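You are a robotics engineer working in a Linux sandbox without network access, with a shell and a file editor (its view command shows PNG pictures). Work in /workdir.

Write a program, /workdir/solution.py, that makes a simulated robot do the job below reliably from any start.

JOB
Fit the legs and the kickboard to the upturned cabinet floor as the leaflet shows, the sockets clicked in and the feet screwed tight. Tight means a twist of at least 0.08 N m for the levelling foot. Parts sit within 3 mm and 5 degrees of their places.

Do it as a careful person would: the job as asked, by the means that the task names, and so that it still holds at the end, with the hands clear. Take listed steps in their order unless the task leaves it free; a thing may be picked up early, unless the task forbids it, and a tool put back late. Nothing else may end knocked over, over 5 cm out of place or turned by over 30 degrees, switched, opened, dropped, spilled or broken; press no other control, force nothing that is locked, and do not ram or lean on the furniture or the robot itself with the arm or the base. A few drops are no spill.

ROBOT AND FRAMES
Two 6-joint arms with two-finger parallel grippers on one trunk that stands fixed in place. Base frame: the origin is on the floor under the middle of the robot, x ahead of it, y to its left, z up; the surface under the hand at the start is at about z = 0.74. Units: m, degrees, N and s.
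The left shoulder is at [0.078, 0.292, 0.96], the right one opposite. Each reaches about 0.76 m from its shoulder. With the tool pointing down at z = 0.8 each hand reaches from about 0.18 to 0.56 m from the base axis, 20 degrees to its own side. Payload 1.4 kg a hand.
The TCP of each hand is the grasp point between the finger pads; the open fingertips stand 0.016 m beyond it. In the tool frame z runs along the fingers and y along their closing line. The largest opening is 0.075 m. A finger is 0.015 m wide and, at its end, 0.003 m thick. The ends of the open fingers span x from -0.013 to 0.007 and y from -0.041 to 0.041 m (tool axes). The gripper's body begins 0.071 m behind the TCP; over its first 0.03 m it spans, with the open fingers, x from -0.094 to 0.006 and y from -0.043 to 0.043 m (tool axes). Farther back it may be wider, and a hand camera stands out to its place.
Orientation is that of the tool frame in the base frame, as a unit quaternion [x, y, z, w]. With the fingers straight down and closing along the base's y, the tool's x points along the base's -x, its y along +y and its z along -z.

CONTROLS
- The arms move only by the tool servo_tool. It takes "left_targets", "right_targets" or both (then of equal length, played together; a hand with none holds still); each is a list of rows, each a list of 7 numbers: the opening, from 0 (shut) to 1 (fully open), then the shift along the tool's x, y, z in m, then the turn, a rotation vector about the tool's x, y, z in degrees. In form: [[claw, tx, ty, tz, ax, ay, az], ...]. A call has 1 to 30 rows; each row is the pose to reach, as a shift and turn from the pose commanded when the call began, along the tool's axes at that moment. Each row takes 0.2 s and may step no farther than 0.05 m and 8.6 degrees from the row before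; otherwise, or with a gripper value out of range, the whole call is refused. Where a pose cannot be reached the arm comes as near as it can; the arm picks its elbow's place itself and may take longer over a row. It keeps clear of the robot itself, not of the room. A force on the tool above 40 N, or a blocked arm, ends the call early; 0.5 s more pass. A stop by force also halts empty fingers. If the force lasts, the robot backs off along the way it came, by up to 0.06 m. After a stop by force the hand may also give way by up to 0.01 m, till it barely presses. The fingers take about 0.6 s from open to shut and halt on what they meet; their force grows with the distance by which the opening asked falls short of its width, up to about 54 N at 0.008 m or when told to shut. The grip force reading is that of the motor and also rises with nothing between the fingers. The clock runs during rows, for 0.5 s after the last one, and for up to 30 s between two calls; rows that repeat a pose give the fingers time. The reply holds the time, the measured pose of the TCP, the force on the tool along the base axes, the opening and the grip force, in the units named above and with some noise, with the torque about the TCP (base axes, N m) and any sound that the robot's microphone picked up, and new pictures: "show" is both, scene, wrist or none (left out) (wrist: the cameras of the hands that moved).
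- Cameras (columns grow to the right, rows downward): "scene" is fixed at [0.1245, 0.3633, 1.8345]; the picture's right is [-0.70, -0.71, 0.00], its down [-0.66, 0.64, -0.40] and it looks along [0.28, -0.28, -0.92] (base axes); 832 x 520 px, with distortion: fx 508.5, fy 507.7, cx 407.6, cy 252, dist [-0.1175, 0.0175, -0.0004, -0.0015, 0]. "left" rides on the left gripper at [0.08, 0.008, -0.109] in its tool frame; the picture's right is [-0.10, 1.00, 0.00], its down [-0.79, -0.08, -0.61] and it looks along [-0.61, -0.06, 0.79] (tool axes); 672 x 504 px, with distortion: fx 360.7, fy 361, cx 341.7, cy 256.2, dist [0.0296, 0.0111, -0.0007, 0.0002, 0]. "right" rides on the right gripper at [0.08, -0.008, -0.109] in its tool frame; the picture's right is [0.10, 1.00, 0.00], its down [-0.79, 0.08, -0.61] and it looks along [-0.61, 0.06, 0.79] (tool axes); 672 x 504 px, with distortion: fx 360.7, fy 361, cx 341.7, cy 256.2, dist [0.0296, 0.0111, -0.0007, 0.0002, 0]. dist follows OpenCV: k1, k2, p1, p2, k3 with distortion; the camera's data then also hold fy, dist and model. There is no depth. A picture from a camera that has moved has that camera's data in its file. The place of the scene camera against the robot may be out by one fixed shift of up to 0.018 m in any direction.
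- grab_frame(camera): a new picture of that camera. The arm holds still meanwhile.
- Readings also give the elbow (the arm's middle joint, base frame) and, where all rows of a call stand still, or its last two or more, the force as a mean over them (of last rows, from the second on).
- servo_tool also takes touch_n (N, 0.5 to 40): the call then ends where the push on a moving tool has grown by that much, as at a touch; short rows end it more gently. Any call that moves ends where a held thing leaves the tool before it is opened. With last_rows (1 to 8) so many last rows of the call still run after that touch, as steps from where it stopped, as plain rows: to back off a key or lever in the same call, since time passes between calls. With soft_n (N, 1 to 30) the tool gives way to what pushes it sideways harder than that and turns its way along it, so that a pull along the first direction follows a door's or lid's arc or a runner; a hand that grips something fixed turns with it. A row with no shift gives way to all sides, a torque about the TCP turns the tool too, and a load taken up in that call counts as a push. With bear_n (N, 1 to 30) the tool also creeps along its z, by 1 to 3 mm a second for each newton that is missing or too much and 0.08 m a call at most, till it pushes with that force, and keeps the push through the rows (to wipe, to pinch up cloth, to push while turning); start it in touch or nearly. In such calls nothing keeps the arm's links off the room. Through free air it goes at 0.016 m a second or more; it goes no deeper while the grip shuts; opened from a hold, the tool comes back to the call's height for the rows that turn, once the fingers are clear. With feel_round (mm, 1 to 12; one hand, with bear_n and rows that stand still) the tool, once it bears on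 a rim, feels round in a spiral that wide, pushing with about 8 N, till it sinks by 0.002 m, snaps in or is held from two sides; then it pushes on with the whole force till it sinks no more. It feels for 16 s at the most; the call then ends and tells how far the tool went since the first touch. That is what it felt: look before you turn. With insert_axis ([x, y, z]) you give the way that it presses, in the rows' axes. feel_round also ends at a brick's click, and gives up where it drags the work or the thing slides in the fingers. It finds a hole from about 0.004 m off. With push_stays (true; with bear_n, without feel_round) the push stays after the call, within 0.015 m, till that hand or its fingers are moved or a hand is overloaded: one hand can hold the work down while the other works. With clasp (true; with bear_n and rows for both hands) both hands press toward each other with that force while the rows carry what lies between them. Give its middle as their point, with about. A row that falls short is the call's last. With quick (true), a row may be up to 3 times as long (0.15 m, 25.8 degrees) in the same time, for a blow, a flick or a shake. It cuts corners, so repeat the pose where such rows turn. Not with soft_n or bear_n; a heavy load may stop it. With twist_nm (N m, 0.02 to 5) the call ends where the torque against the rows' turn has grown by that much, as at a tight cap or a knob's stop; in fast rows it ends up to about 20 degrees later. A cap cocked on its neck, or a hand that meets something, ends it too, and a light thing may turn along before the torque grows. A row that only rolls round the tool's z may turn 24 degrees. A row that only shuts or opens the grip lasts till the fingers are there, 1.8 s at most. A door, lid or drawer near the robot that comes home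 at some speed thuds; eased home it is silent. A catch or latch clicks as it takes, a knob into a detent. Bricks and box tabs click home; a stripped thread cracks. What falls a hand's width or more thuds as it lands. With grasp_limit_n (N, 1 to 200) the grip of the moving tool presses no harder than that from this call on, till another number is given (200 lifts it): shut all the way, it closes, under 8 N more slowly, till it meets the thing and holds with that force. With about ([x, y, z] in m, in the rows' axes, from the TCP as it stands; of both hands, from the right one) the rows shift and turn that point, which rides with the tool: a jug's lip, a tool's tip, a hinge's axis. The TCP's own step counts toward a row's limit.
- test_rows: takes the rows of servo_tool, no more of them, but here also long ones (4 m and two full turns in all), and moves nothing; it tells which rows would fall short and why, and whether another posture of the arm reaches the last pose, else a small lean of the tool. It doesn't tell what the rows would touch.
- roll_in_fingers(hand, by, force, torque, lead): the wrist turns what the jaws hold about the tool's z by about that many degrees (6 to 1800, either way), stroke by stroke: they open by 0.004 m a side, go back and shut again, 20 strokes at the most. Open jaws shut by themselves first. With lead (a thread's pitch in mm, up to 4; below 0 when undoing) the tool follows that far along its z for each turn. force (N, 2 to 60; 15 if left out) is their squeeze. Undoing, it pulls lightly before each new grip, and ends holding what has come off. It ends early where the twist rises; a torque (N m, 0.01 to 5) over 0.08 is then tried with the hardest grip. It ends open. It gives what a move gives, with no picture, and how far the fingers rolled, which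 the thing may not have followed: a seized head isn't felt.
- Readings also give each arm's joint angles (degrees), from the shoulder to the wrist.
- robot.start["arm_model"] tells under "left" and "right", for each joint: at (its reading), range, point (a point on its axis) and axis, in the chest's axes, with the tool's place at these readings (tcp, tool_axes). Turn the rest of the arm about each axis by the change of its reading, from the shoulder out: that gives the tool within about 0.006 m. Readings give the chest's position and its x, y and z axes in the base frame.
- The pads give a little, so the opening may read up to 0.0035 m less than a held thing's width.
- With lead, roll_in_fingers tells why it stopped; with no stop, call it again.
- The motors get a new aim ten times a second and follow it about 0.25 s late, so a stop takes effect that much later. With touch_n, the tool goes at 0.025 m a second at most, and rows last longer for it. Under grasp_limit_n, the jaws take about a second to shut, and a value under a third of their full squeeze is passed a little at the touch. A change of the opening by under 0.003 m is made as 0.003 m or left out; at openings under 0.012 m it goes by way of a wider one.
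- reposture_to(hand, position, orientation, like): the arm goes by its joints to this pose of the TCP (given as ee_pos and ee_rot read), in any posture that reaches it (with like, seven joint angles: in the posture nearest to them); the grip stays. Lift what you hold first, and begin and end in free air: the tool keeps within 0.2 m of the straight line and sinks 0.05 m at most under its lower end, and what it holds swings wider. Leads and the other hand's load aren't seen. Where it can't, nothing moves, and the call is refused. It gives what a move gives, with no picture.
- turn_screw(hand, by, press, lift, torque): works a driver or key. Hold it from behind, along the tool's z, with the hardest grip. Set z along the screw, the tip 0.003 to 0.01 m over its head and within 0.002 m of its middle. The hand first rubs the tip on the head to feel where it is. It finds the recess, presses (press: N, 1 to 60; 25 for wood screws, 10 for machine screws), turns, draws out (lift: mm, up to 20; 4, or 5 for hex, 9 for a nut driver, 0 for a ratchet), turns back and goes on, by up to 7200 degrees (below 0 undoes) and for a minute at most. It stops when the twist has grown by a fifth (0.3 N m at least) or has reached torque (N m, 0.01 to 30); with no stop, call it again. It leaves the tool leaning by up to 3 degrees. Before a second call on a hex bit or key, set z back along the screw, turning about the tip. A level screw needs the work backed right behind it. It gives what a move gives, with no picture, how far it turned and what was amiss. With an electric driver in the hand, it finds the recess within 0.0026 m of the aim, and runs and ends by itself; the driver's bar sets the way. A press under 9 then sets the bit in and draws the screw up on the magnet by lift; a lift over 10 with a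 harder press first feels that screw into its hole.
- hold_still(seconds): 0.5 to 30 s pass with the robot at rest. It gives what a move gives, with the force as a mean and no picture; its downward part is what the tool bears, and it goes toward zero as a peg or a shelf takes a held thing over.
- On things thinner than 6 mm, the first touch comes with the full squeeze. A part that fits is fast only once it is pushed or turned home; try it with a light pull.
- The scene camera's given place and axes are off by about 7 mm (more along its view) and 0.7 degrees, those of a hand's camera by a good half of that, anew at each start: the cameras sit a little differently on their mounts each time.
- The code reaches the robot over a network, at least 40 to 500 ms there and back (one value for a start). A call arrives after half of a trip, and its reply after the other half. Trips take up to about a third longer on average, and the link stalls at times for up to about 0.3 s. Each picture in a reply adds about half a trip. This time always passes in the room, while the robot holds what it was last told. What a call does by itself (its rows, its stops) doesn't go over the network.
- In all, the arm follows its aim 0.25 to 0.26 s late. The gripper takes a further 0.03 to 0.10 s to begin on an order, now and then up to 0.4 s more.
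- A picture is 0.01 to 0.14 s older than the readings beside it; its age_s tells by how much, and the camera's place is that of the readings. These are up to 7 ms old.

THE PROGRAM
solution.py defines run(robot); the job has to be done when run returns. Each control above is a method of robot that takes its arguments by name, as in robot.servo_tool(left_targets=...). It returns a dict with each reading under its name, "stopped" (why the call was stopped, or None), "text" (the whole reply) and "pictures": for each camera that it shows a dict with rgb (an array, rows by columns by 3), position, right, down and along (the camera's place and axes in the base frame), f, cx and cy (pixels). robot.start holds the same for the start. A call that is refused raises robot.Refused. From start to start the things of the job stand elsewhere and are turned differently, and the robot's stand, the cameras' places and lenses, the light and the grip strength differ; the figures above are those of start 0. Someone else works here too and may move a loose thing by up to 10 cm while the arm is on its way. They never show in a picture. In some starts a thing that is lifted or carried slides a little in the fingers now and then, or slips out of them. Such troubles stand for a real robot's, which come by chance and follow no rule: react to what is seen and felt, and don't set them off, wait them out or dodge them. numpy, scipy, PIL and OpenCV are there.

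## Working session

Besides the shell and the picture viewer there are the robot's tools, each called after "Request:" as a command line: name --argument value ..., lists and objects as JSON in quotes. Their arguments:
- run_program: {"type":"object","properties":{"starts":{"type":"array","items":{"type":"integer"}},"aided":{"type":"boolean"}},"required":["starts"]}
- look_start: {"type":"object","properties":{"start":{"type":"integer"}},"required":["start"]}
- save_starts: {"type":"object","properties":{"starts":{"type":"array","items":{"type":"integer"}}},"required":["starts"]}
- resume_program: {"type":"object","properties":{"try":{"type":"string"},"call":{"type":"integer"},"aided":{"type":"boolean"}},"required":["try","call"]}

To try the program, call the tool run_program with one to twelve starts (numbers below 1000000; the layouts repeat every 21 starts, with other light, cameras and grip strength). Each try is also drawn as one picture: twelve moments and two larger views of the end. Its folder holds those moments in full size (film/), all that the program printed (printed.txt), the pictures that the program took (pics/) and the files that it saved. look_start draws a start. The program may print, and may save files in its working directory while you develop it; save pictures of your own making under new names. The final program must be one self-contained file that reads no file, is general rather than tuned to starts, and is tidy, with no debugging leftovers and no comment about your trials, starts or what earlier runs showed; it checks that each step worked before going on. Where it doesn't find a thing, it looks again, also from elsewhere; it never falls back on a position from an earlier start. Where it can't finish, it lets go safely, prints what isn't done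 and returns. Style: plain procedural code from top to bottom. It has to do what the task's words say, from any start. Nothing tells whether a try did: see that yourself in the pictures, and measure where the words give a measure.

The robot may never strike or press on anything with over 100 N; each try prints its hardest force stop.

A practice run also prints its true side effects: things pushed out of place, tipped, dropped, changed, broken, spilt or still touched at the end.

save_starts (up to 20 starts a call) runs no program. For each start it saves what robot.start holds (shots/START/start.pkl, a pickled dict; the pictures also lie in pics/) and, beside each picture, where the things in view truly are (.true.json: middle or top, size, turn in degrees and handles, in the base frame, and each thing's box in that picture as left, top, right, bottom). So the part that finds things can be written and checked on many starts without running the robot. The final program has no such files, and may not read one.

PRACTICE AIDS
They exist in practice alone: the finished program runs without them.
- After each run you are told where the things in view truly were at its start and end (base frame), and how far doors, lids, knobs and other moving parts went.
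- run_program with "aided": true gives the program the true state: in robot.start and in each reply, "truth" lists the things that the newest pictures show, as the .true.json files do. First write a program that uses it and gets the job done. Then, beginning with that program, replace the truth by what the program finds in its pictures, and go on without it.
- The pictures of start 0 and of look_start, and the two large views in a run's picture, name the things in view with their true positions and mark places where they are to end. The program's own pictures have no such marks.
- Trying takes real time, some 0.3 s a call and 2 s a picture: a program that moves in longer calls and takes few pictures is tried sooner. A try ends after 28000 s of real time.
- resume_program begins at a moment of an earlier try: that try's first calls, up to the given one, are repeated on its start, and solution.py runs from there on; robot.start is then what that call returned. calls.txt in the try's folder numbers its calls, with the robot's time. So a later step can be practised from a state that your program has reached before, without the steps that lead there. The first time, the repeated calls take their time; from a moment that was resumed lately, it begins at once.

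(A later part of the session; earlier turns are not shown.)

```bash
cd /workdir; ls; wc -l src/*; cat src/p45_clearance.py
```

```text
an1.py
an10.py
an11.py
an12.py
an13.py
an14.py
an2.py
an3.py
an4.py
an5.py
an6.py
an7.py
an8.py
an9.py
base0.py
base1.py
build.py
det.py
dev.py
exp1.py
exp10.py
exp2.py
exp3.py
exp4.py
exp5.py
exp6.py
exp7.py
exp8.py
exp9.py
fake.py
fg1.py
fitpic.py
hooks.py
kin.py
lib_dev.py
pic.py
pics
replay.py
runs
sh1.py
shapefit.py
sheet.py
shots
solution.py
src
src_ctx6
start0
t_floor.py
tmp
   110 src/p00_head.py
   137 src/p10_shapes.py
   226 src/p20_vision.py
   107 src/p30_arm.py
   261 src/p40_moving.py
   254 src/p45_clearance.py
   235 src/p50_calibration.py
   358 src/p55_survey.py
   305 src/p60_planning.py
   298 src/p65_handling.py
   319 src/p70_fitting.py
   119 src/p80_board.py
   109 src/p90_run.py
  2838 total
# ---------------------------------------------------------------- keeping clear

# What each thing takes up, in mm: middle, half sizes, and whether it is round about z.
BULK = {
    "socket": [((0, 0, 8), (29, 29, 8), False), ((0, 0, 27), (23, 23, 11), True)],
    "leg": [((0, 0, 47.5), (16, 16, 47.5), True)],
    "foot": [((0, 0, 15), (10, 10, 15), True), ((0, 0, 39), (17, 17, 9), True),
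             ((0, 0, 56), (27, 27, 8), True)],
    "clip": [((0, 0, 8), (21, 21, 8), True), ((0, 29, 8), (10, 10, 8), False)],
    "floor": [((0, 0, -8), (170, 120, 8), False)],
    "board": [((0, 0, 57.5), (170, 8, 57.5), False), ((-115, -12, 38), (15, 5, 16), False),
              ((115, -12, 38), (15, 5, 16), False)],
    "stand": [((0, 0, 15), (69, 30, 15), False)],
    "block": [((0, 0, 21), (78, 78, 21), False)],
    "leaflet": [((0, 0, z + 19), (215, 97 - 0.36 * z, 19), False) for z in range(0, 265, 38)],
    "trunk": [((40, 0, 800), (146, 456, 58), False), ((-20, 0, 1300), (75, 75, 500), True)],
    "shoulders": [((60, y, 900), (72, 72, 120), True) for y in (-300, 300)],
}
TRUNK = {"kind": "trunk", "pose": np.eye(4)}


def finger_balls():
    balls = []
    for z, far, radius in ((14, -10, 2), (7, -13, 2), (0, -18, 2.5), (-8, -25, 3.5), (-17, -33, 5),
                           (-28, -42, 7), (-42, -55, 10), (-58, -85, 11)):
        for x in np.linspace(7 - radius, far + radius, int(-far / (6 + radius)) + 2):
            balls.append((x, radius, z, radius))
    return np.array(balls) * MM


FINGER_BALLS = finger_balls()
BODY_BALLS = MM * np.array(
    [(x, y, -82, 14) for x in (-80, -56, -32, -8) for y in (-32, -11, 11, 32)]
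    + [(-44, 0, -120, 34), (-44, 0, -160, 38), (15, 0, -125, 8), (35, 0, -122, 8),
       (55, 0, -119, 8)]
    + [(x, y, z, radius) for x, z, radius in ((78, -118, 12), (88, -137, 18)) for y in (-6, 6)])


def skin(kind):
    """Points on a thing's surface."""
    points = []
    for middle, half, round_ in BULK[kind]:
        if round_:
            points.append(middle + prism(circle(half[0], 12), -half[2], half[2]))
            points.append(middle + layers((circle(half[0], 12), 0)))
        else:
            points.append(np.add(middle, box(*(np.linspace(-h, h, int(h / 12) + 2) for h in half))))
    return np.vstack(points) * MM


SKINS = {kind: skin(kind) for kind in ("socket", "leg", "foot", "clip", "board")}


def distance_to(thing, points):
    back, shape = inverse(thing["pose"]) / MM, np.shape(points)[:-1]
    local = (back[:3, :3] @ np.reshape(points, (-1, 3)).T + back[:3, 3:]).astype(np.float32)
    nearest = np.inf
    for middle, half, round_ in BULK[thing["kind"]]:
        x, y, z = (np.abs(row - at) for row, at in zip(local, middle))
        out = [np.sqrt(x * x + y * y) - half[0]] if round_ else [x - half[0], y - half[1]]
        out.append(z - half[2])
        nearest = np.minimum(nearest, np.sqrt(sum(np.maximum(way, 0) ** 2 for way in out))
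                             + np.minimum(np.maximum.reduce(out), 0))
    return nearest.reshape(shape) * MM


def hand_balls(opening):
    finger = FINGER_BALLS + (0, opening / 2, 0, 0)
    return np.vstack([finger, finger * (1, -1, 1, 1), BODY_BALLS])


def arm_balls(hand, q):
    """Middles and radii of balls that cover the arm's links."""
    places = chain(hand, q)[1]
    spots = [(1, 0.5, 0.045), (1, 1.0, 0.06), (2, 0.25, 0.05), (2, 0.5, 0.04), (2, 0.75, 0.04),
             (2, 1.0, 0.045), (3, 0.6, 0.05)]
    middles = [places[..., j, :] * (1 - part) + places[..., j + 1, :] * part for j, part, _ in spots]
    return np.stack(middles, -2), np.array([radius for _, _, radius in spots])


def gaps(middles, radii, things, table=True):
    """The least distance of each row of balls from the things; far ones aren't measured.

    A thing marked as tippy has a margin round it, and beyond that its distance counts by half.
    """
    gap = (middles[..., 2] - radii).min(-1) - TABLE if table else np.ones(middles.shape[:-2])
    centres = (middles[:, 0] + middles[:, -1]) / 2
    size = np.sqrt(((middles - centres[:, None]) ** 2 @ np.ones(3)).max(-1)) + radii.max()
    for thing in things:
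        margin, care = (0.005, 2) if thing.get("tippy") else (0, 1)
        near = distance_to(thing, centres) - size - margin < np.clip(gap * care, 0, 0.06)
        if near.any():
            apart = (distance_to(thing, middles[near]) - radii).min(-1) - margin
            gap[near] = np.min([gap[near], apart, apart / care], 0)
    return gap


def obstacles(*but):
    held = [arm["held"]["thing"] for arm in ARMS.values() if arm["held"]]
    return [t for t in WORLD["things"] if not any(t is other for other in list(but) + held)]


def drawn(*but):
    """The things that show in pictures, and aren't held."""
    return obstacles(*but) + [TRUNK]


def other_hand(hand):
    return HANDS[hand == "left"]


def clearance(hand, postures, opening, things, load=np.zeros((0, 4))):
    """For each posture, how clear the arm is of the things, and of the robot by its readings."""
    balls, things = np.vstack([hand_balls(opening), load]), things + [TRUNK]
    gap = np.minimum(gaps(apply(tool_at(hand, postures), balls[:, :3]), balls[:, 3], things),
                     gaps(*arm_balls(hand, postures), things))
    postures = as_read(hand, postures)
    own, sizes = arm_balls(hand, postures)
    middles = apply(tool_at(hand, postures), balls[:, :3])
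    body = [{"kind": kind, "pose": STANCE[hand]} for kind in ("trunk", "shoulders")]
    upper = np.sqrt((middles - own[:, :1]) ** 2 @ np.ones(3)) - balls[:, 3] - 0.055
    return gap, np.min([gaps(middles, balls[:, 3], body, False) - 0.004, upper.min(-1),
                        gaps(own, sizes, body[:1], False)], 0)


def load_balls(hand):
    """Points that cover what the hand holds, as balls."""
    held = ARMS[hand]["held"]
    points = apply(held["grip"], SKINS[held["thing"]["kind"]]) if held else np.zeros((0, 3))
    return np.c_[points, np.zeros(len(points))]


def rough_balls(hand, q):
    """A few balls that cover the whole arm."""
    balls = MM * np.array([(-10, 0, -10, 50), (-44, 0, -75, 75), (-44, 0, -150, 45),
                           (30, 0, -120, 20), (80, 0, -114, 25)])
    return np.vstack([np.column_stack(arm_balls(hand, q)),
                      np.c_[apply(tool_at(hand, q), balls[:, :3]), balls[:, 3]]])


def room(hand, postures):
    """For each posture, how clear the arm and its load are of the things and the robot."""
    postures, opening = np.atleast_2d(postures), ARMS[hand]["opening"]
    held = ARMS[other_hand(hand)]["held"]
    loads = [dict(held["thing"], pose=part_now(other_hand(hand)))] if held else []
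    gap = np.minimum(*clearance(hand, postures, opening, obstacles() + loads, load_balls(hand)))
    balls = np.vstack([hand_balls(opening), load_balls(hand)])
    own, sizes = arm_balls(hand, postures)
    middles = np.concatenate([apply(tool_at(hand, postures), balls[:, :3]), own], -2)
    for *middle, radius in rough_balls(other_hand(hand), posture(other_hand(hand))):
        apart = np.linalg.norm(middles - middle, axis=-1) - np.r_[balls[:, 3], sizes] - radius
        gap = np.minimum(gap, apart.min(-1) - 0.01)
    return gap


def way_room(hand, postures):
    """What room a way has to spare; near its ends it needs no more than they have."""
    path = filled(postures)
    gap = room(hand, path)
    places = tool_at(hand, path)[:, :3, 3]
    wanted, needed = 0.03, 0.012
    for end in (0, -1):
        apart = np.linalg.norm(places - places[end], axis=1) + 0.1 * np.abs(path - path[end]).max(1)
        wanted = np.minimum(wanted, gap[end] - 0.003 + 0.25 * apart)
        needed = np.minimum(needed, gap[end] - 0.006 + 0.06 * apart)
    return (gap - wanted).min() if (gap > needed).all() else -np.inf


def as_easy(q, start, give):
    """Whether a posture keeps off the limits and a straight elbow, or is about as near as start."""
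    return (leeway(q) > min(leeway(start), 0) - give * DEG
            and q[2] > min(start[2], STRAIGHT) - (2 + 2 * give) * DEG)


def lifted(hand, q, height):
    """The posture that has the hand and its load above that height, tipped as little as it can."""
    tool, _, axes = chain(hand, q)
    balls = np.vstack([hand_balls(ARMS[hand]["opening"]), load_balls(hand)])
    outward = np.cross(axes[1], UP)
    for tip, back in sorted(product(range(0, 50, 4), range(0, 30, 2)), key=lambda c: c[0] + 3 * c[1]):
        pose = moved(tool, np.r_[-0.01 * back * outward, -tip * DEG * axes[1]])
        rise = height - (apply(pose, balls[:, :3])[:, 2] - balls[:, 3]).min()
        if rise <= 0 and not tip and not back:
            return q
        higher = joints_for(hand, shifted(pose, max(rise, 0) * UP))
        if as_easy(higher, q, 0):
            return higher
    return q


def way_out(hand, q, height):
    """The clearest way from a posture up to a height: at once, or drawn back first."""
    tool = tool_at(hand, q)
    inward = unit((SHOULDER[hand] - tool[:3, 3]) * (1, 1, 0))
    shifts = np.array([0 * UP, 0.03 * UP, -0.05 * tool[:3, 2], 0.03 * unit(UP + inward)])
    best, most = [q], -np.inf
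    for back in joints_for(hand, shifted(tool, shifts)):
        if most < 0 and as_easy(back, q, 2):
            way = [q, back, lifted(hand, back, height)]
            best, most = max((best, most), (way, way_room(hand, way)), key=lambda pair: pair[1])
    return best


def ways_to(hand, goal):
    """Ways worth trying: over all that may stand on the table, unless the goal is near."""
    start, ends = posture(hand), []
    if np.abs(step_between(*tool_at(hand, np.array([start, goal]))) / spread(120, 25)).max() < 1:
        yield [start, goal]
    for height in (0.87, 0.9, 0.93, 0.97, 1.02):
        first, last = way_out(hand, start, height), way_out(hand, goal, height)[::-1]
        ends.append((first, last))
        yield first + last
        yield first + [lifted(hand, (first[-1] + last[0]) / 2, height)] + last
    for first, last in ends * 14:
        between = np.array([first[-1], last[0]]) + WORLD["random"].normal(0, 18 * DEG, (2, 6))
        yield first + list(np.clip(between, LOWEST, HIGHEST)) + last


def plan_way(hand, goal):
    """Postures that lead to the goal, raised as far as the things on the way need it."""
    best, most = None, -np.inf
    for tried, way in enumerate(ways_to(hand, goal)):
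        spare = way_room(hand, way)
        if spare > most:
            best, most = way, spare
        if most > -0.0004 * tried:
            break
    return best


def unhindered(hand, reply):
    if reply["stopped"]:
        raise RuntimeError("the %s arm was stopped: %s" % (hand, reply["stopped"]))
    return reply


def travel(hand, goal, pace=0.9, **options):
    """Go to a posture by a clear way, the slower the less room it has."""
    check_aim(hand)
    way = plan_way(hand, goal)
    if way is None:
        raise RuntimeError("the %s arm has no clear way" % hand)
    path = filled(way)
    paces = np.clip(room(hand, path) / 0.065, 0.2, pace)
    ARMS[hand]["sure"] &= np.ptp(path, axis=0).max() < 25 * DEG
    return unhindered(hand, follow(hand, paced(hand, path, paces), lead=NOT_DOWN, **options))


def park(hand):
    goal = np.array([-35, -25, 75, 60, 90, 0]) * DEG
    if np.abs(posture(hand) - goal).max() > 6 * DEG:
        travel(hand, goal)
```

```bash
cd /workdir; cat src/p55_survey.py; cat src/p90_run.py
```

```text
# ---------------------------------------------------------------- finding the things on the table

def level_grid(low, high, step):
    """Points on the table between two corners, in rows along y."""
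    xs, ys = (np.arange(a, b, step) for a, b in zip(low, high))
    return np.stack(np.meshgrid(xs, ys, [TABLE], indexing="ij"), -1)[:, :, 0]


CELL = 0.005
PLACES = level_grid(*AREA, CELL)
LEVELS = (np.arange(28) + 0.7) * CELL
COUNTS = {"socket": 4, "leg": 4, "clip": 2, "foot": 4, "board": 1}
# The ways in which a thing may lie: tilt, and the range and step of its headings.
RESTS = {"socket": [(0, 90, 15), (180, 90, 15), (105, 360, 20)],
         "leg": [(0, 1, 1), (90, 360, 15)],
         "foot": [(0, 1, 1), (180, 1, 1), (50, 360, 20), (68, 360, 20), (85, 360, 20)],
         "clip": [(0, 360, 15)], "board": [(0, 180, 3)], "block": [(0, 90, 3)],
         "leaflet": [(0, 180, 2)], "floor": [(0, 180, 2)]}


def survey_postures(hand, count, earlier):
    """Postures whose pictures show the hand's side of the table from sides not yet seen."""
    cells = level_grid(*AREA, 0.04).reshape(-1, 3) + 0.03 * UP
    cells = cells[(SIDE[hand] * cells[:, 1] > -0.03) & (cells[:, 0] < 0.79 + 0.07 * SIDE[hand])]
    aims = cells[WORLD["random"].integers(len(cells), size=5000)]
    postures = high_and_clear(hand, lookouts(hand, aims, (0.28, 0.5), len(aims)), 0.935)
    cameras = np.array([*(tool_at(hand, postures) @ ARMS[hand]["seat"]),
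                        *(view["pose"] for view in earlier)])
    local = apply(inverse(cameras), cells)
    x, y = np.moveaxis(local[..., :2] / np.maximum(local[..., 2:], 0.01), -1, 0)
    rays = cells - cameras[:, None, :3, 3]
    worth = ((np.abs(x) < 0.8) & (y > -0.6) & (y < np.where(np.abs(x) > 0.5, 0.05, -0.13))
             ) * np.minimum(0.4 / np.linalg.norm(rays, axis=-1), 1) ** 2
    rays, chosen = unit(rays), []
    for thing in things_of("board", "leaflet") + [TRUNK] * bool(earlier):
        for back in np.arange(0, 0.25, 0.015):
            worth *= distance_to(thing, cells - back * rays) > 0
    taken = list(range(len(postures), len(cameras)))
    while len(chosen) < count:
        if not taken:
            chosen.append(np.argmax(worth[:len(postures)].sum(1)))
        k = taken.pop() if taken else chosen[-1]
        worth = worth * (1 - np.sqrt(worth[k] / (worth.max(0) + 1e-9))
                         * np.clip(0.9 - np.linalg.norm(rays - rays[k], axis=-1), 0.45, 1))
    return list(postures[chosen])


def survey_tour(hand, count, earlier):
    todo, views = survey_postures(hand, count, earlier), []
    while todo:
        near = int(np.argmin([np.abs(q - posture(hand)).sum() for q in todo]))
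        views.append(hand_view(hand, travel(hand, todo.pop(near), claw=1.0, rest=2, show="wrist")))
    return views


def colour_maps(view, things):
    """Where a view shows each colour, and how far it sees there before a known thing; half size."""
    red, green, blue = cv2.split(cv2.GaussianBlur(colours_of(view), (0, 0), 1.0)[::2, ::2] + 0.02)
    rays = to_rays(view, 2 * np.indices(red.shape)[::-1].reshape(2, -1).T) @ view["pose"][:3, :3]
    material, depth, _ = (a.reshape(red.shape) for a in cast(view, things + view["own"], rays[:, :2]))
    level = (red + green + blue) / 3
    dark, cool, verdant = level < 0.36, red < 1.18 * blue, green > 1.06 * red
    masks = {GREEN: verdant & ~dark, WOOD: red > 1.16 * green,
             WHITE: (red < 1.25 * blue) & ~verdant & (material != WHITE),
             BLACK: dark | cool & ~verdant & ((level < 0.55) | (material != WHITE))}
    maps = {colour: np.where(ndimage.maximum_filter(mask, 2), 1, np.where(dark, 0, -1))
            for colour, mask in masks.items()}
    return maps, np.where(ndimage.maximum_filter(material == HAND, 9),
                          ndimage.minimum_filter(depth, 9), ndimage.minimum_filter(depth, 3))


def volumes(views, things, colours):
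    """Per colour and cell over the table, how well the views agree that the cell is of it."""
    points = (PLACES[:, :, None] + LEVELS[:, None] * UP).reshape(-1, 3).astype(np.float32)
    hits, misses = np.zeros((2, len(colours), len(points)), np.float32)
    for view in views:
        maps, depth = colour_maps(view, things)
        back = inverse(view["pose"]).astype(np.float32)
        x, y, z = back[:3, :3] @ points.T + back[:3, 3:]
        seen = np.nonzero((np.abs(x) < z) & (np.abs(y) < 0.75 * z))[0]
        pixels = to_pixels(view, np.c_[x[seen], y[seen]] / z[seen, None])
        inside = inside_picture(view, pixels, 2)
        seen, (column, row) = seen[inside], np.rint(pixels[inside] / 2).astype(int).T
        weight = np.minimum(0.45 / z[seen], 1) ** 2 * (z[seen] < depth[row, column])
        for k, colour in enumerate(colours):
            value = maps[colour][row, column]
            hits[k, seen] += weight * (value > 0)
            misses[k, seen] += weight * (value < 0)
    agreement = np.exp(-misses / (0.6 + 0.12 * hits)) * (hits + 0.2) / (hits + 0.6)
    return agreement.reshape(len(colours), *PLACES.shape[:2], len(LEVELS))


def corners(kind):
    return np.vstack([piece["points"] for piece in SHAPES[kind]])


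def resting(kind, turn):
    """The pose in which a thing, turned so, just touches the level plane z = 0."""
    return frame(turn, -(corners(kind) @ turn.T)[:, 2].min() * UP)


def template(kind, pose, levels):
    """Weights on cells: for those inside the thing, against those just outside of it."""
    points = apply(pose, corners(kind))
    half = int(np.abs(points[:, :2]).max() / CELL) + 4
    across = np.arange(-half, half + 1) * CELL
    cells = np.stack(np.meshgrid(across, across, levels[levels < points[:, 2].max() + 0.016],
                                 indexing="ij"), -1)
    local = apply(inverse(pose), cells.reshape(-1, 3))
    gap = np.min([(local @ piece["planes"][:, :3].T + piece["planes"][:, 3]).max(1)
                  for piece in SHAPES[kind]], 0).reshape(cells.shape[:3])
    inside, shell = gap < 0.0005, (gap > 0.005) & (gap < 0.014)
    return (inside / inside.sum() - shell / shell.sum()).astype(np.float32)


def ground_at(points):
    """The height of what a part would stand on: table, cabinet floor, block or a hole in it."""
    ground = np.full(points.shape[:-1], TABLE)
    for thing in things_of("floor", "block"):
        local = np.abs(apply(inverse(thing["pose"]), points)[..., :2])
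        if thing["kind"] == "floor":
            ground[(local < (0.17, 0.12)).all(-1)] = FLOOR_TOP
        else:
            ground[(local < 0.078).all(-1)] = TABLE + 0.041
            ground[np.linalg.norm(local - 0.04, axis=-1) < 0.008] = TABLE + 0.012
    return ground


def match(volume, kind, rest, levels=slice(None)):
    """For each place on the table, the best score of a way to lie, and the pose that has it."""
    tilt, period, step = rest
    poses = np.array([resting(kind, rot_z(yaw * DEG) @ rot_x(tilt * DEG))
                      for yaw in range(0, period, step)])
    ground = ground_at(PLACES) - TABLE
    raises = np.rint(ground / CELL).astype(int)
    scores = np.zeros((len(poses), *ground.shape))
    for pose, score in zip(poses, scores):
        weights = np.moveaxis(template(kind, pose, LEVELS[levels]), 2, 0)
        for raised in np.unique(raises):
            slabs = np.moveaxis(volume[:, :, raised:][:, :, levels], 2, 0)
            score += (raises == raised) * sum(
                cv2.filter2D(slab, -1, weight, borderType=cv2.BORDER_REPLICATE)
                for slab, weight in zip(slabs, weights))
    return scores.max(0), shifted(poses[scores.argmax(0)], PLACES + ground[..., None] * UP)


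def peak(scores):
    return np.unravel_index(scores.argmax(), scores.shape)


def surroundings(thing):
    """The things that show round a thing; one of its kind in about its place is the thing itself."""
    middle = middle_of(thing)
    return [t for t in drawn(thing)
            if t["kind"] != thing["kind"] or np.linalg.norm(middle_of(t) - middle) > 0.02]


def fit_turned(views, thing, slack, reaches):
    """Fit a thing's edges; a leg's spigot and a foot's flats hardly show how they are turned."""
    others = surroundings(thing)
    fit = fit_edges(views, [thing], others, slack, reaches)
    free = fit["share"] > 0.5 and slack[5] > 0.03
    turns = {"leg": (-30, 30), "foot": (-10, 10)}.get(thing["kind"], ()) if free else ()
    return max([fit] + [fit_edges(views, [dict(thing, pose=fit["pose"] @ frame(rot_z(turn * DEG)))],
                                  others, slack, (4, 3, reaches[-1])) for turn in turns],
               key=lambda fit: fit["share"])


def slack_of(thing):
    """How far a thing at rest may be from where it is thought to be."""
    if thing["kind"] == "board":
        return spread(10, 4)
    if abs(thing["pose"][2, 2]) < np.cos(10 * DEG):
        return spread(10, 12)
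    return np.array([0.01, 0.01, 0.001, 0.004, 0.004, 0.2])


def confirm(views, thing, slack=None):
    """Fit a thing in the views that show it best, and tell the share and count of agreeing edges."""
    others, slack = surroundings(thing), slack_of(thing) if slack is None else slack
    counts = np.array([len(visible_edges(view, [thing], others, 4, 6.0)[0]) for view in views])
    views = [views[k] for k in np.argsort(-counts)[:5] if counts[k] > max(0.4 * counts.max(), 4)]
    placed = dict(thing, pose=fit_turned(views, thing, slack, (12, 8, 5, 3))["pose"])
    fits = [fit_edges([view], [placed], others, slack / 3, (4, 2), spacing=2.0) for view in views]
    dbg("confirm", thing["kind"], (middle_of(placed) / MM).round(), tilt_of(placed["pose"]) / DEG, np.mean([f["share"] for f in fits] or [0.0]))  #D
    return dict(placed, share=np.mean([fit["share"] for fit in fits] or [0.0]),
                count=sum(fit["count"] for fit in fits), edges=sum(fit["edges"] for fit in fits))


def find_fixture(views, volume, kind, levels):
    """Add the block or the board, from the best places of its colour."""
    scores, poses = match(volume, kind, RESTS[kind][0], levels)
    for _ in range(8):
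        pose = poses[peak(scores)]
        thing = max((confirm(views, {"kind": kind, "pose": pose @ frame(rot_z(turn))})
                     for turn in (0, np.pi)), key=lambda thing: thing["count"] * thing["share"])
        if thing["share"] > 0.58:
            WORLD["things"].append(thing)
            return
        scores[np.linalg.norm(PLACES - pose[:3, 3], axis=-1) < 0.02] = 0


def overlaps(thing, depth):
    points = np.vstack([apply(thing["pose"], SKINS[thing["kind"]]), middle_of(thing)])
    return any(distance_to(other, points).min() < -depth for other in obstacles(thing)
               if other["kind"] in COUNTS or other["kind"] == "stand")


def best_part(views, guesses, least):
    found = [confirm(views, thing) for thing in guesses if not overlaps(thing, 0.008)]
    return max((thing for thing in found if thing["share"] > least and not overlaps(thing, 0.005)),
               key=lambda thing: thing["share"], default=None)


def swung(thing, angle):
    """The thing turned about the vertical through its middle."""
    middle = middle_of(thing)
    return dict(thing, pose=frame(rot_z(angle), middle) @ shifted(thing["pose"], -middle))


def find_parts(views, volume, least):
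    """Add the loose parts, the clearest first; at each place all likely ways to lie compete.

    least is the share of edges that have to agree for a part that isn't upright.
    """
    maps = []
    for kind in ("socket", "leg", "clip", "foot"):
        for rest in RESTS[kind] * (len(things_of(kind)) < COUNTS[kind]):
            scores, poses = match(volume, kind, rest)
            maps.append((kind, rest[0], scores, poses, middle_of({"kind": kind, "pose": poses})))
    for thing in things_of(*COUNTS):
        for _, _, scores, _, middles in maps:
            scores[distance_to(thing, middles) < 0.004] = 0
    for _ in range(60):
        maps = [m for m in maps if len(things_of(m[0])) < COUNTS[m[0]] and m[2].max() > 0.28]
        if not maps:
            break
        most, middle = max(((m[2].max(), m[4][peak(m[2])]) for m in maps), key=lambda pair: pair[0])
        upright, fallen = [], []
        for kind, tilt, scores, poses, middles in maps:
            apart = np.linalg.norm((middles - middle)[..., :2], axis=-1)
            place = peak(scores * (apart < 0.02))
            if scores[place] > 0.65 * most:
                (fallen if tilt else upright).append({"kind": kind, "pose": poses[place]})
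            scores[apart < 0.012] = 0
        dbg("part", (middle / MM).round(), most)  #D
        turned = [swung(thing, turn * DEG) for thing in fallen for turn in range(45, 360, 45)
                  if tilt_of(thing["pose"]) < 3 and most > 0.45]
        thing = (best_part(views, upright, 0.78 - 0.25 * most) or best_part(views, fallen, least)
                 or best_part(views, turned, least))
        if thing:
            WORLD["things"].append(thing)
            for _, _, scores, _, middles in maps:
                scores[distance_to(thing, middles) < 0.012] = 0


def things_of(*kinds):
    return [t for t in WORLD["things"] if t["kind"] in kinds]


def middle_of(thing):
    points = corners(thing["kind"])
    return apply(thing["pose"], (0, 0, (points[:, 2].min() + points[:, 2].max()) / 2))


def check_things(views):
    """Forget the parts that aren't where they were; the one at hand has to show that it is."""
    for thing in things_of(*COUNTS):
        found = confirm(views, thing)
        unseen = found["edges"] < 60 and thing is not WORLD["plan"].get("thing")
        if found["share"] < (0.3 if "seat" in thing else 0.6) and not unseen:
            WORLD["things"] = obstacles(thing)
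        elif "seat" not in thing and found["share"] >= 0.6:
            thing["pose"] = found["pose"]


def check_seat(views):
    """Look whether the part at hand has ended on its seat, fitted or not."""
    thing, seat = WORLD["plan"].get("thing"), WORLD["plan"].get("seat")
    if seat is None or "seat" in thing:
        return
    kind, floor = thing["kind"], WORLD["floor"]["pose"]
    home = floor @ home_of(kind, seat, yaw_of(inverse(floor) @ thing["pose"]))
    everything, WORLD["things"] = WORLD["things"], obstacles(thing)
    found = max((confirm(views, {"kind": kind, "pose": over(home, height)}, spread(4, 3))
                 for height in np.arange(0, FITS[kind][1] + 0.005, 0.009)), key=lambda t: t["share"])
    if found["share"] < 0.66:
        WORLD["things"] = everything
        return
    pose = seated_pose(kind, seat, inverse(floor) @ found["pose"])
    WORLD["things"].append(found if pose is None else dict(found, pose=pose, seat=seat))


def find_things(views, last):
    """Find what is missing; on the last look, doubtful finds count too."""
    if not (things_of("block") and things_of("board")):
        green, wood = volumes(views, drawn(), (GREEN, WOOD))
        if not things_of("block"):
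            find_fixture(views, wood, "block", slice(5, 12, 2))
        if not things_of("board"):
            find_fixture(views, green, "board", slice(1, None, 4))
    if things_of("board") and not things_of("stand"):
        WORLD["things"].append({"kind": "stand",
                                "pose": standing(things_of("board")[0]["pose"], TABLE)})
    if not things_of("leaflet"):
        white, = volumes(views, drawn(), (WHITE,))
        scores, poses = match(white, "leaflet", RESTS["leaflet"][0], slice(0, 3))
        dbg("leaflet", scores.max(), poses[peak(scores)][:2, 3], yaw_of(poses[peak(scores)]) / DEG)  #D
        if scores.max() > 0.2:
            WORLD["things"].append({"kind": "leaflet", "pose": poses[peak(scores)]})
    for least in (0.82, 0.7) if last else (0.82,):
        if missing_parts():
            find_parts(views, volumes(views, drawn(), (BLACK,))[0], least)


def missing_parts():
    return [kind for kind, count in COUNTS.items() if len(things_of(kind)) < count]


def refind_floor(views):
    """Follow the floor if it has been moved; one that is far off is found by its white."""
    before = WORLD["floor"]["pose"]
    found = confirm(views, WORLD["floor"])
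    if found["share"] < 0.66:
        white, = volumes(views, things_of("leaflet", "board", "block") + [TRUNK], (WHITE,))
        scores, poses = match(white, "floor", RESTS["floor"][0], slice(0, 1))
        pose = poses[peak(scores)]
        turn = yaw_of(before) + wrap(yaw_of(pose) - yaw_of(before), np.pi)
        move_floor(frame(rot_z(turn), (*pose[:2, 3], FLOOR_TOP)))
        found = better(found, confirm(views, WORLD["floor"]))
    if found["share"] < 0.6:
        move_floor(before)
        raise RuntimeError("the cabinet floor isn't to be found")
    move_floor(standing(found["pose"], FLOOR_TOP))


def survey():
    """Look over the table, and again from other places while something is missing."""
    views, WORLD["views"] = [place_view(view) for view in WORLD["views"]], []
    for tours, count in enumerate((10, 6, 6)):
        for hand in HANDS[::-1]:
            park(other_hand(hand))
            views += survey_tour(hand, count, views if tours else [])
        dbg_views(views)  #D
        if not tours and WORLD["ground"] is not None:
            refind_floor(views)
            check_seat(views)
            check_things(views)
        find_things(views, tours == 2)
        dbg_world()  #D
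        if not missing_parts():
            break
    if WORLD["ground"] is None:
        points = np.vstack([apply(t["pose"], corners(t["kind"])) for t in WORLD["things"]])
        WORLD["ground"] = ConvexHull(points[:, :2]).equations
    WORLD["known"] = True


# ---------------------------------------------------------------- the job

STEPS = {"socket": (0, 1, 2, 3), "leg": (0, 1, 2, 3), "clip": (2, 3), "foot": (0, 1, 2, 3),
         "board": (0,)}


def glance():
    """Take the floor's place from the first pictures, if they show it."""
    for hand in HANDS:
        view = hand_view(hand, WORLD["reply"])
        fit = None if WORLD["floor"] else sight_floor(view)
        if fit:
            know_floor(view, fit)


def take_stock():
    """Calibrate the arms, if they aren't yet, and find all things anew."""
    for hand in HANDS:
        if not ARMS[hand]["calibrated"]:
            park(other_hand(hand))
            calibration_tour(hand)
    survey()


def free_seats(kind):
    return [seat for seat in STEPS[kind] if not fitted(kind, seat)]


def loose_feet():
    return [foot for foot in things_of("foot") if "seat" in foot and not foot.get("tight")]


def next_step():
    """Do the next thing that the leaflet asks for."""
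    WORLD["plan"] = {}
    if loose_feet():
        screw_tight(loose_feet()[0])
        return
    kind = next(kind for kind in STEPS if free_seats(kind))
    plan = next_move(kind, free_seats(kind))
    dbg_plan(plan)  #D
    WORLD["plan"] = plan
    if not pick(plan):
        return
    if plan["seat"] is None:
        put_down(plan["hand"], plan["pose"])
    elif kind == "board":
        fit_board(plan["hand"])
    else:
        fit_part(plan["hand"], plan["seat"])


def set_aside(hand):
    """Put down what the hand still holds: in a good place, or else on what is straight below."""
    kind = ARMS[hand]["held"]["thing"]["kind"]
    try:
        if on_thread(hand):
            let_go(hand)
        else:
            lift_clear(hand)
            put_down(hand)
    except RuntimeError:
        if ARMS[hand]["held"] and holds(hand, kind):
            way = joints_for(hand, over(tool_now(hand), -np.arange(0, 0.4, 0.004)))
            sweep(hand, way[:np.argmax(room(hand, way) < 0) + 1], 0.2)


def empty_hands():
    for hand, arm in ARMS.items():
        if arm["held"] and holds(hand, arm["held"]["thing"]["kind"]):
            set_aside(hand)
        arm["held"] = None
        if arm["claw"] < 0.5:
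            set_claw(hand, min(max(arm["opening"] + 0.02, 0.045), WIDEST))
            glide(hand, raised(hand, 0.04))


def undone():
    missing = ["%d x %s not fitted" % (len(free_seats(kind)), kind) for kind in STEPS if free_seats(kind)]
    return missing + ["a foot not tight"] * len(loose_feet())


def run(robot):
    begin(robot)
    glance()
    dbg_resume(robot)  #D
    troubles = 0
    for _ in range(100):
        try:
            if WORLD["known"]:
                dbg_state("step")  #D
                next_step()
            else:
                empty_hands()
                take_stock()
        except (RuntimeError, robot.Refused) as trouble:
            print("Trouble: %s." % trouble)
            dbg("TROUBLE", trouble)  #D
            WORLD["failed"] += [tool_now(hand) for hand in HANDS]
            WORLD["known"], troubles = False, troubles + 1
        if troubles > 12 or not undone():
            break
    try:
        empty_hands()
        for hand in HANDS:
            park(hand)
    except (RuntimeError, robot.Refused) as trouble:
        print("The hands aren't clear: %s." % trouble)
    print("Not done: " + ", ".join(undone()) + "." if undone() else "All parts are fitted.")
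```

```bash
cd /workdir; grep -n "room(" src/*.py; cat src/p50_calibration.py
```

```text
src/p45_clearance.py:141:def room(hand, postures):
src/p45_clearance.py:156:def way_room(hand, postures):
src/p45_clearance.py:159:    gap = room(hand, path)
src/p45_clearance.py:200:            best, most = max((best, most), (way, way_room(hand, way)), key=lambda pair: pair[1])
src/p45_clearance.py:223:        spare = way_room(hand, way)
src/p45_clearance.py:244:    paces = np.clip(room(hand, path) / 0.065, 0.2, pace)
src/p50_calibration.py:204:    return postures[room(hand, postures) > 0.04]
src/p65_handling.py:221:    scores = np.minimum(room(hand, postures) - 0.012, np.minimum(leeway(postures) + 2 * DEG, 0))
src/p80_board.py:12:    postures = postures[room(hand, postures) > 0.04][:140]
src/p90_run.py:65:            sweep(hand, way[:np.argmax(room(hand, way) < 0) + 1], 0.2)
# ---------------------------------------------------------------- the floor, and calibration by it

FLOOR_TOP = TABLE + 0.016
SEATS = np.array([(-115, -75, 0), (115, -75, 0), (-115, 52, 0), (115, 52, 0)]) * MM
HOLES = np.array([seat + (x * MM, y * MM, 0) for seat in SEATS for x, y in PEGS])


def camera_at(hand, q, way, errors):
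    tool = inverse(STANCE[hand]) @ tool_at(hand, q + joint_error(hand, q, way, errors))
    return stance_of(hand, errors) @ tool @ frame(turn_of(errors[9:12]), errors[6:9]) @ ARMS[hand]["seat"]


def place_view(view):
    """Put a hand camera's view where the present calibration has it."""
    hand, errors = view["hand"], ARMS[view["hand"]]["errors"]
    view["pose"] = camera_at(hand, view["q"], view["way"], errors)
    view["tool"] = tool_at(hand, view["q"] + joint_error(hand, view["q"], view["way"], errors))
    view["own"] = hand_things(view["tool"], view["opening"]) + view["beside"]
    return view


def arm_things(hand):
    """Shapes that cover an arm in the other hand's pictures."""
    balls = rough_balls(hand, posture(hand))
    return hand_things(tool_now(hand), ARMS[hand]["opening"]) + [
        {"kind": "link", "pose": frame(place=ball[:3])} for ball in np.delete(balls, 7, 0)]


def hand_view(hand, reply=None):
    """The view in a reply, or a new one."""
    pictures = reply["pictures"] if reply else {}
    if hand not in pictures:
        pictures = WORLD["robot"].grab_frame(camera=hand)["pictures"]
    arm = ARMS[hand]
    view = make_view(pictures[hand], None, WORLD["white"][hand])
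    q = joints_for(hand, STANCE[hand] @ picture_pose(pictures[hand]) @ inverse(arm["seat"]))
    return place_view(dict(view, hand=hand, q=q, way=arm["way"], opening=arm["opening"],
                           beside=arm_things(other_hand(hand))))


def view_from(hand, q):
    """The view that a posture would give, without a new picture."""
    view = make_view(ARMS[hand]["picture"], None, WORLD["white"][hand])
    return place_view(dict(view, hand=hand, q=as_read(hand, q), way=0.0,
                           opening=ARMS[hand]["opening"], beside=arm_things(other_hand(hand))))


def floor_things(pose):
    return [{"kind": "floor", "pose": pose}] + [
        {"kind": "holes", "pose": pose @ frame(place=seat)} for seat in SEATS]


def dark_dots(view, height, radius):
    """Pixels of the dark dots that could be round holes of that radius at that height."""
    grey = cv2.GaussianBlur(colours_of(view).mean(2), (0, 0), 0.7)
    size = 2 * int(radius * view["f"][0] / (view["pose"][2, 3] - height) * 1.6) + 7
    ground = cv2.morphologyEx(grey, cv2.MORPH_CLOSE,
                              cv2.getStructuringElement(cv2.MORPH_ELLIPSE, (size, size)))
    _, _, stats, middles = cv2.connectedComponentsWithStats((grey < 0.72 * ground).astype(np.uint8))
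    rays = to_rays(view, middles)
    depth = (view["pose"][2, 3] - height) / np.maximum(-rays[:, 2], 0.05)
    area = np.pi * (radius * view["f"][0] / depth) ** 2 * np.maximum(-rays[:, 2], 0.05)
    filled = stats[:, 4] > 0.4 * stats[:, 2] * stats[:, 3]
    return middles[filled & (stats[:, 4] > 0.3 * area) & (stats[:, 4] < 2.5 * area)]


def floor_guesses(view):
    """Floor poses that would explain the holes in a view, the likeliest first."""
    pixels = dark_dots(view, FLOOR_TOP, 0.0047)
    if len(pixels) < 6:
        return []
    dots = on_level(view, pixels, FLOOR_TOP)
    first, second = np.nonzero(np.triu(np.abs(cdist(dots, dots) - 0.0566) < 0.008))
    middles = (dots[first] + dots[second]) / 2
    middles = middles[(np.abs(cdist(middles, dots) - 0.0283) < 0.005).sum(1) >= 3]
    found = {}
    for (a, b), (k, l) in product(combinations(middles, 2), permutations(SEATS, 2)):
        if abs(np.linalg.norm(a - b) / np.linalg.norm(k - l) - 1) < 0.12:
            turn = rot_z(np.arctan2(*(b - a)[1::-1]) - np.arctan2(*(l - k)[1::-1]))
            pose = frame(turn, (a + b) / 2 - turn @ (k + l) / 2)
            apart = cdist(apply(pose, HOLES), dots)
            holes = np.nonzero(apart.min(1) < 0.014)[0]
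            if len(holes) >= 6:
                found[tuple(zip(holes, apart.argmin(1)[holes]))] = pose
    guesses = []
    for pairs in sorted(found, key=len, reverse=True)[:6]:
        holes, seen = np.array(pairs).T
        pose = found[pairs]
        for width in (8, 4, 2, 1, 1):
            points = apply(pose, HOLES[holes])
            miss = pixels[seen] - project(view, points)
            weight = np.tile(1 / (1 + (miss ** 2).sum(1) / width ** 2), 2)
            rows = np.vstack([edge_rows(view, points, np.tile(normal, (len(points), 1)), pose[:3, 3])
                              for normal in np.eye(2)])
            pose = moved(pose, np.linalg.solve((rows.T * weight) @ rows
                                               + np.diag(spread(10, 2) ** -2),
                                               rows.T @ (weight * miss.T.ravel())))
        guesses.append(pose)
    return guesses


def sight_floor(view):
    """The floor's fit in a view: from where it is known to be, else from its holes."""
    others = drawn(WORLD["floor"])
    if WORLD["floor"]:
        fit = fit_edges([view], floor_things(WORLD["floor"]["pose"]), others, spread(15, 2), (8, 4, 2, 2))
        if fit["share"] > 0.7 and fit["count"] > 80:
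            return fit
    fits = [fit_edges([view], floor_things(guess), others, spread(15, 2), (8, 4, 2))
            for guess in floor_guesses(view)]
    fits = [fit for fit in fits if fit["share"] > 0.58 and fit["count"] > 60]
    return max(fits, key=lambda fit: fit["count"] * fit["share"], default=None)


def balance_white(view, pose):
    """Scale a camera's colours so that the floor comes out white."""
    spots = apply(pose, box(np.linspace(-0.16, 0.16, 17), np.linspace(-0.11, 0.11, 12), [0]))
    pixels = project(view, spots)
    pixels = pixels[inside_picture(view, pixels, 2)].astype(int)
    colours = view["rgb"][pixels[:, 1], pixels[:, 0]]
    level = colours.sum(1)
    white = np.median(colours[level >= np.percentile(level, 60)], 0)
    view["white"] = WORLD["white"][view["hand"]] = np.float32(white)


def add_sighting(view, fit):
    """Keep where the floor puts the camera, and how sure that is."""
    arm = fit["pose"][:3, 3] - view["pose"][:3, 3]
    carry = np.block([[np.eye(3), np.cross(arm, np.eye(3)).T], [np.zeros((3, 3)), np.eye(3)]])
    doubt = carry @ np.linalg.inv(fit["info"] / 4 + np.diag(spread(50, 10) ** -2)) @ carry.T
    rows = jacobian(view["hand"], view["q"], view["pose"][:3, 3])
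    doubt += rows @ rows.T * (0.06 * DEG) ** 2 + np.diag(spread(0.2, 0.03) ** 2)
    WORLD["sightings"].append({
        "hand": view["hand"], "q": view["q"], "way": view["way"],
        "camera": inverse(fit["pose"]) @ view["pose"],
        "weight": np.linalg.cholesky(np.linalg.inv(doubt)).T})


def calibrate():
    """Fit both arms' errors and the floor's place to all sightings."""
    start = WORLD["floor"]["pose"]
    count = len(ERRORS)
    groups = [(hand, k * count, {key: np.array([s[key] for s in WORLD["sightings"]
                                                 if s["hand"] == hand])
                                 for key in ("q", "way", "camera", "weight")})
              for k, hand in enumerate(HANDS)]

    def floor_of(x):
        return frame(rot_z(yaw_of(start) + 0.1 * x[-1]),
                     (*(start[:2, 3] + 0.1 * x[-3:-1]), FLOOR_TOP))

    def misses(x):
        parts = [x]
        for hand, at, seen in groups:
            if len(seen["q"]):
                cameras = camera_at(hand, seen["q"], seen["way"],
                                    ERRORS + ERROR_SPREAD * x[at:at + count])
                miss = (seen["weight"] @ step_between(cameras, floor_of(x) @ seen["camera"])[..., None])
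                parts.append((miss / (1 + (miss ** 2).sum(1, keepdims=True) / 40) ** 0.35).ravel())
        return np.concatenate(parts)

    x = np.concatenate([(ARMS[hand]["errors"] - ERRORS) / ERROR_SPREAD for hand in HANDS]
                       + [np.zeros(3)])
    x = least_squares(misses, x, method="lm", max_nfev=12 * len(x), xtol=1e-4, ftol=1e-4).x
    for hand, at, _ in groups:
        ARMS[hand]["errors"] = ERRORS + ERROR_SPREAD * x[at:at + count]
        STANCE[hand] = stance_of(hand, ARMS[hand]["errors"])
    move_floor(floor_of(x))


def move_floor(pose):
    change = pose @ inverse(WORLD["floor"]["pose"])
    for thing in WORLD["things"]:
        if "seat" in thing:
            thing["pose"] = change @ thing["pose"]
    WORLD["floor"]["pose"] = pose


def know_floor(view, fit):
    """Begin with a level floor where a first view has it."""
    eye, place = view["pose"][:3, 3], fit["pose"][:3, 3]
    place = eye + (place - eye) * (FLOOR_TOP - eye[2]) / (place[2] - eye[2])
    WORLD["floor"] = {"kind": "floor", "pose": frame(rot_z(yaw_of(fit["pose"])), place)}
    WORLD["things"].append(WORLD["floor"])


def lookouts(hand, point, distances, count):
    """Random postures from which the camera has the point, or one each, clear of the fingers."""
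    random = WORLD["random"]
    turns = hand_turn(bearing_of(hand, point) + random.uniform(-80, 80, count) * DEG,
                      random.uniform(-35, 70, count) * DEG, random.uniform(-35, 35, count) * DEG)
    spots = np.c_[random.uniform(-0.3, 0.3, count), random.uniform(-0.42, -0.15, count),
                  np.ones(count)]
    spots = apply(ARMS[hand]["seat"], unit(spots) * random.uniform(*distances, (count, 1)))
    postures = joints_for(hand, frame(turns, point - (turns @ spots[..., None])[..., 0]))
    return postures[leeway(postures) > 3 * DEG]


def high_and_clear(hand, postures, height):
    """Those postures that keep the hand above all that may stand on the table."""
    tips = apply(tool_at(hand, postures), hand_balls(WIDEST)[:, :3])
    postures = postures[(tips[..., 2] - 0.8 * np.maximum(tips[..., 0] - 0.55, 0)).min(1) > height]
    postures = postures[postures[:, 2] > 38 * DEG]
    return postures[room(hand, postures) > 0.04]


def calibration_tour(hand, count=12):
    """Look at the floor from postures that differ as much as they can."""
    middle = WORLD["floor"]["pose"][:3, 3] if WORLD["floor"] else np.array([0.38, 0.06, FLOOR_TOP])
    postures = high_and_clear(hand, lookouts(hand, middle, (0.28, 0.42), 4000), 0.935)
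    postures = postures[tool_at(hand, postures)[:, 2, 2] < -np.cos(50 * DEG)]
    scale = np.array([3.0, 1.5, 1.0, 1.0, 1.5, 0.7])
    chosen = [np.argmin(np.abs((postures - np.median(postures, 0)) * scale).sum(1))]
    while len(chosen) < count:
        chosen.append(np.argmax(cdist(postures * scale, postures[chosen] * scale).min(1)))
    todo, seen = list(postures[chosen]), 0
    while todo:
        near = int(np.argmin([np.abs(q - posture(hand)).sum() for q in todo])) if seen else 0
        view = hand_view(hand, travel(hand, todo.pop(near), rest=2, show="wrist"))
        fit = sight_floor(view)
        if fit is None:
            continue
        if not WORLD["floor"]:
            know_floor(view, fit)
        if not seen:
            balance_white(view, fit["pose"])
        seen += 1
        add_sighting(view, fit)
        calibrate()
        WORLD["views"].append(view)
    if seen < count // 2:
        raise RuntimeError("the %s camera doesn't find the cabinet floor" % hand)
    ARMS[hand]["calibrated"] = True
```

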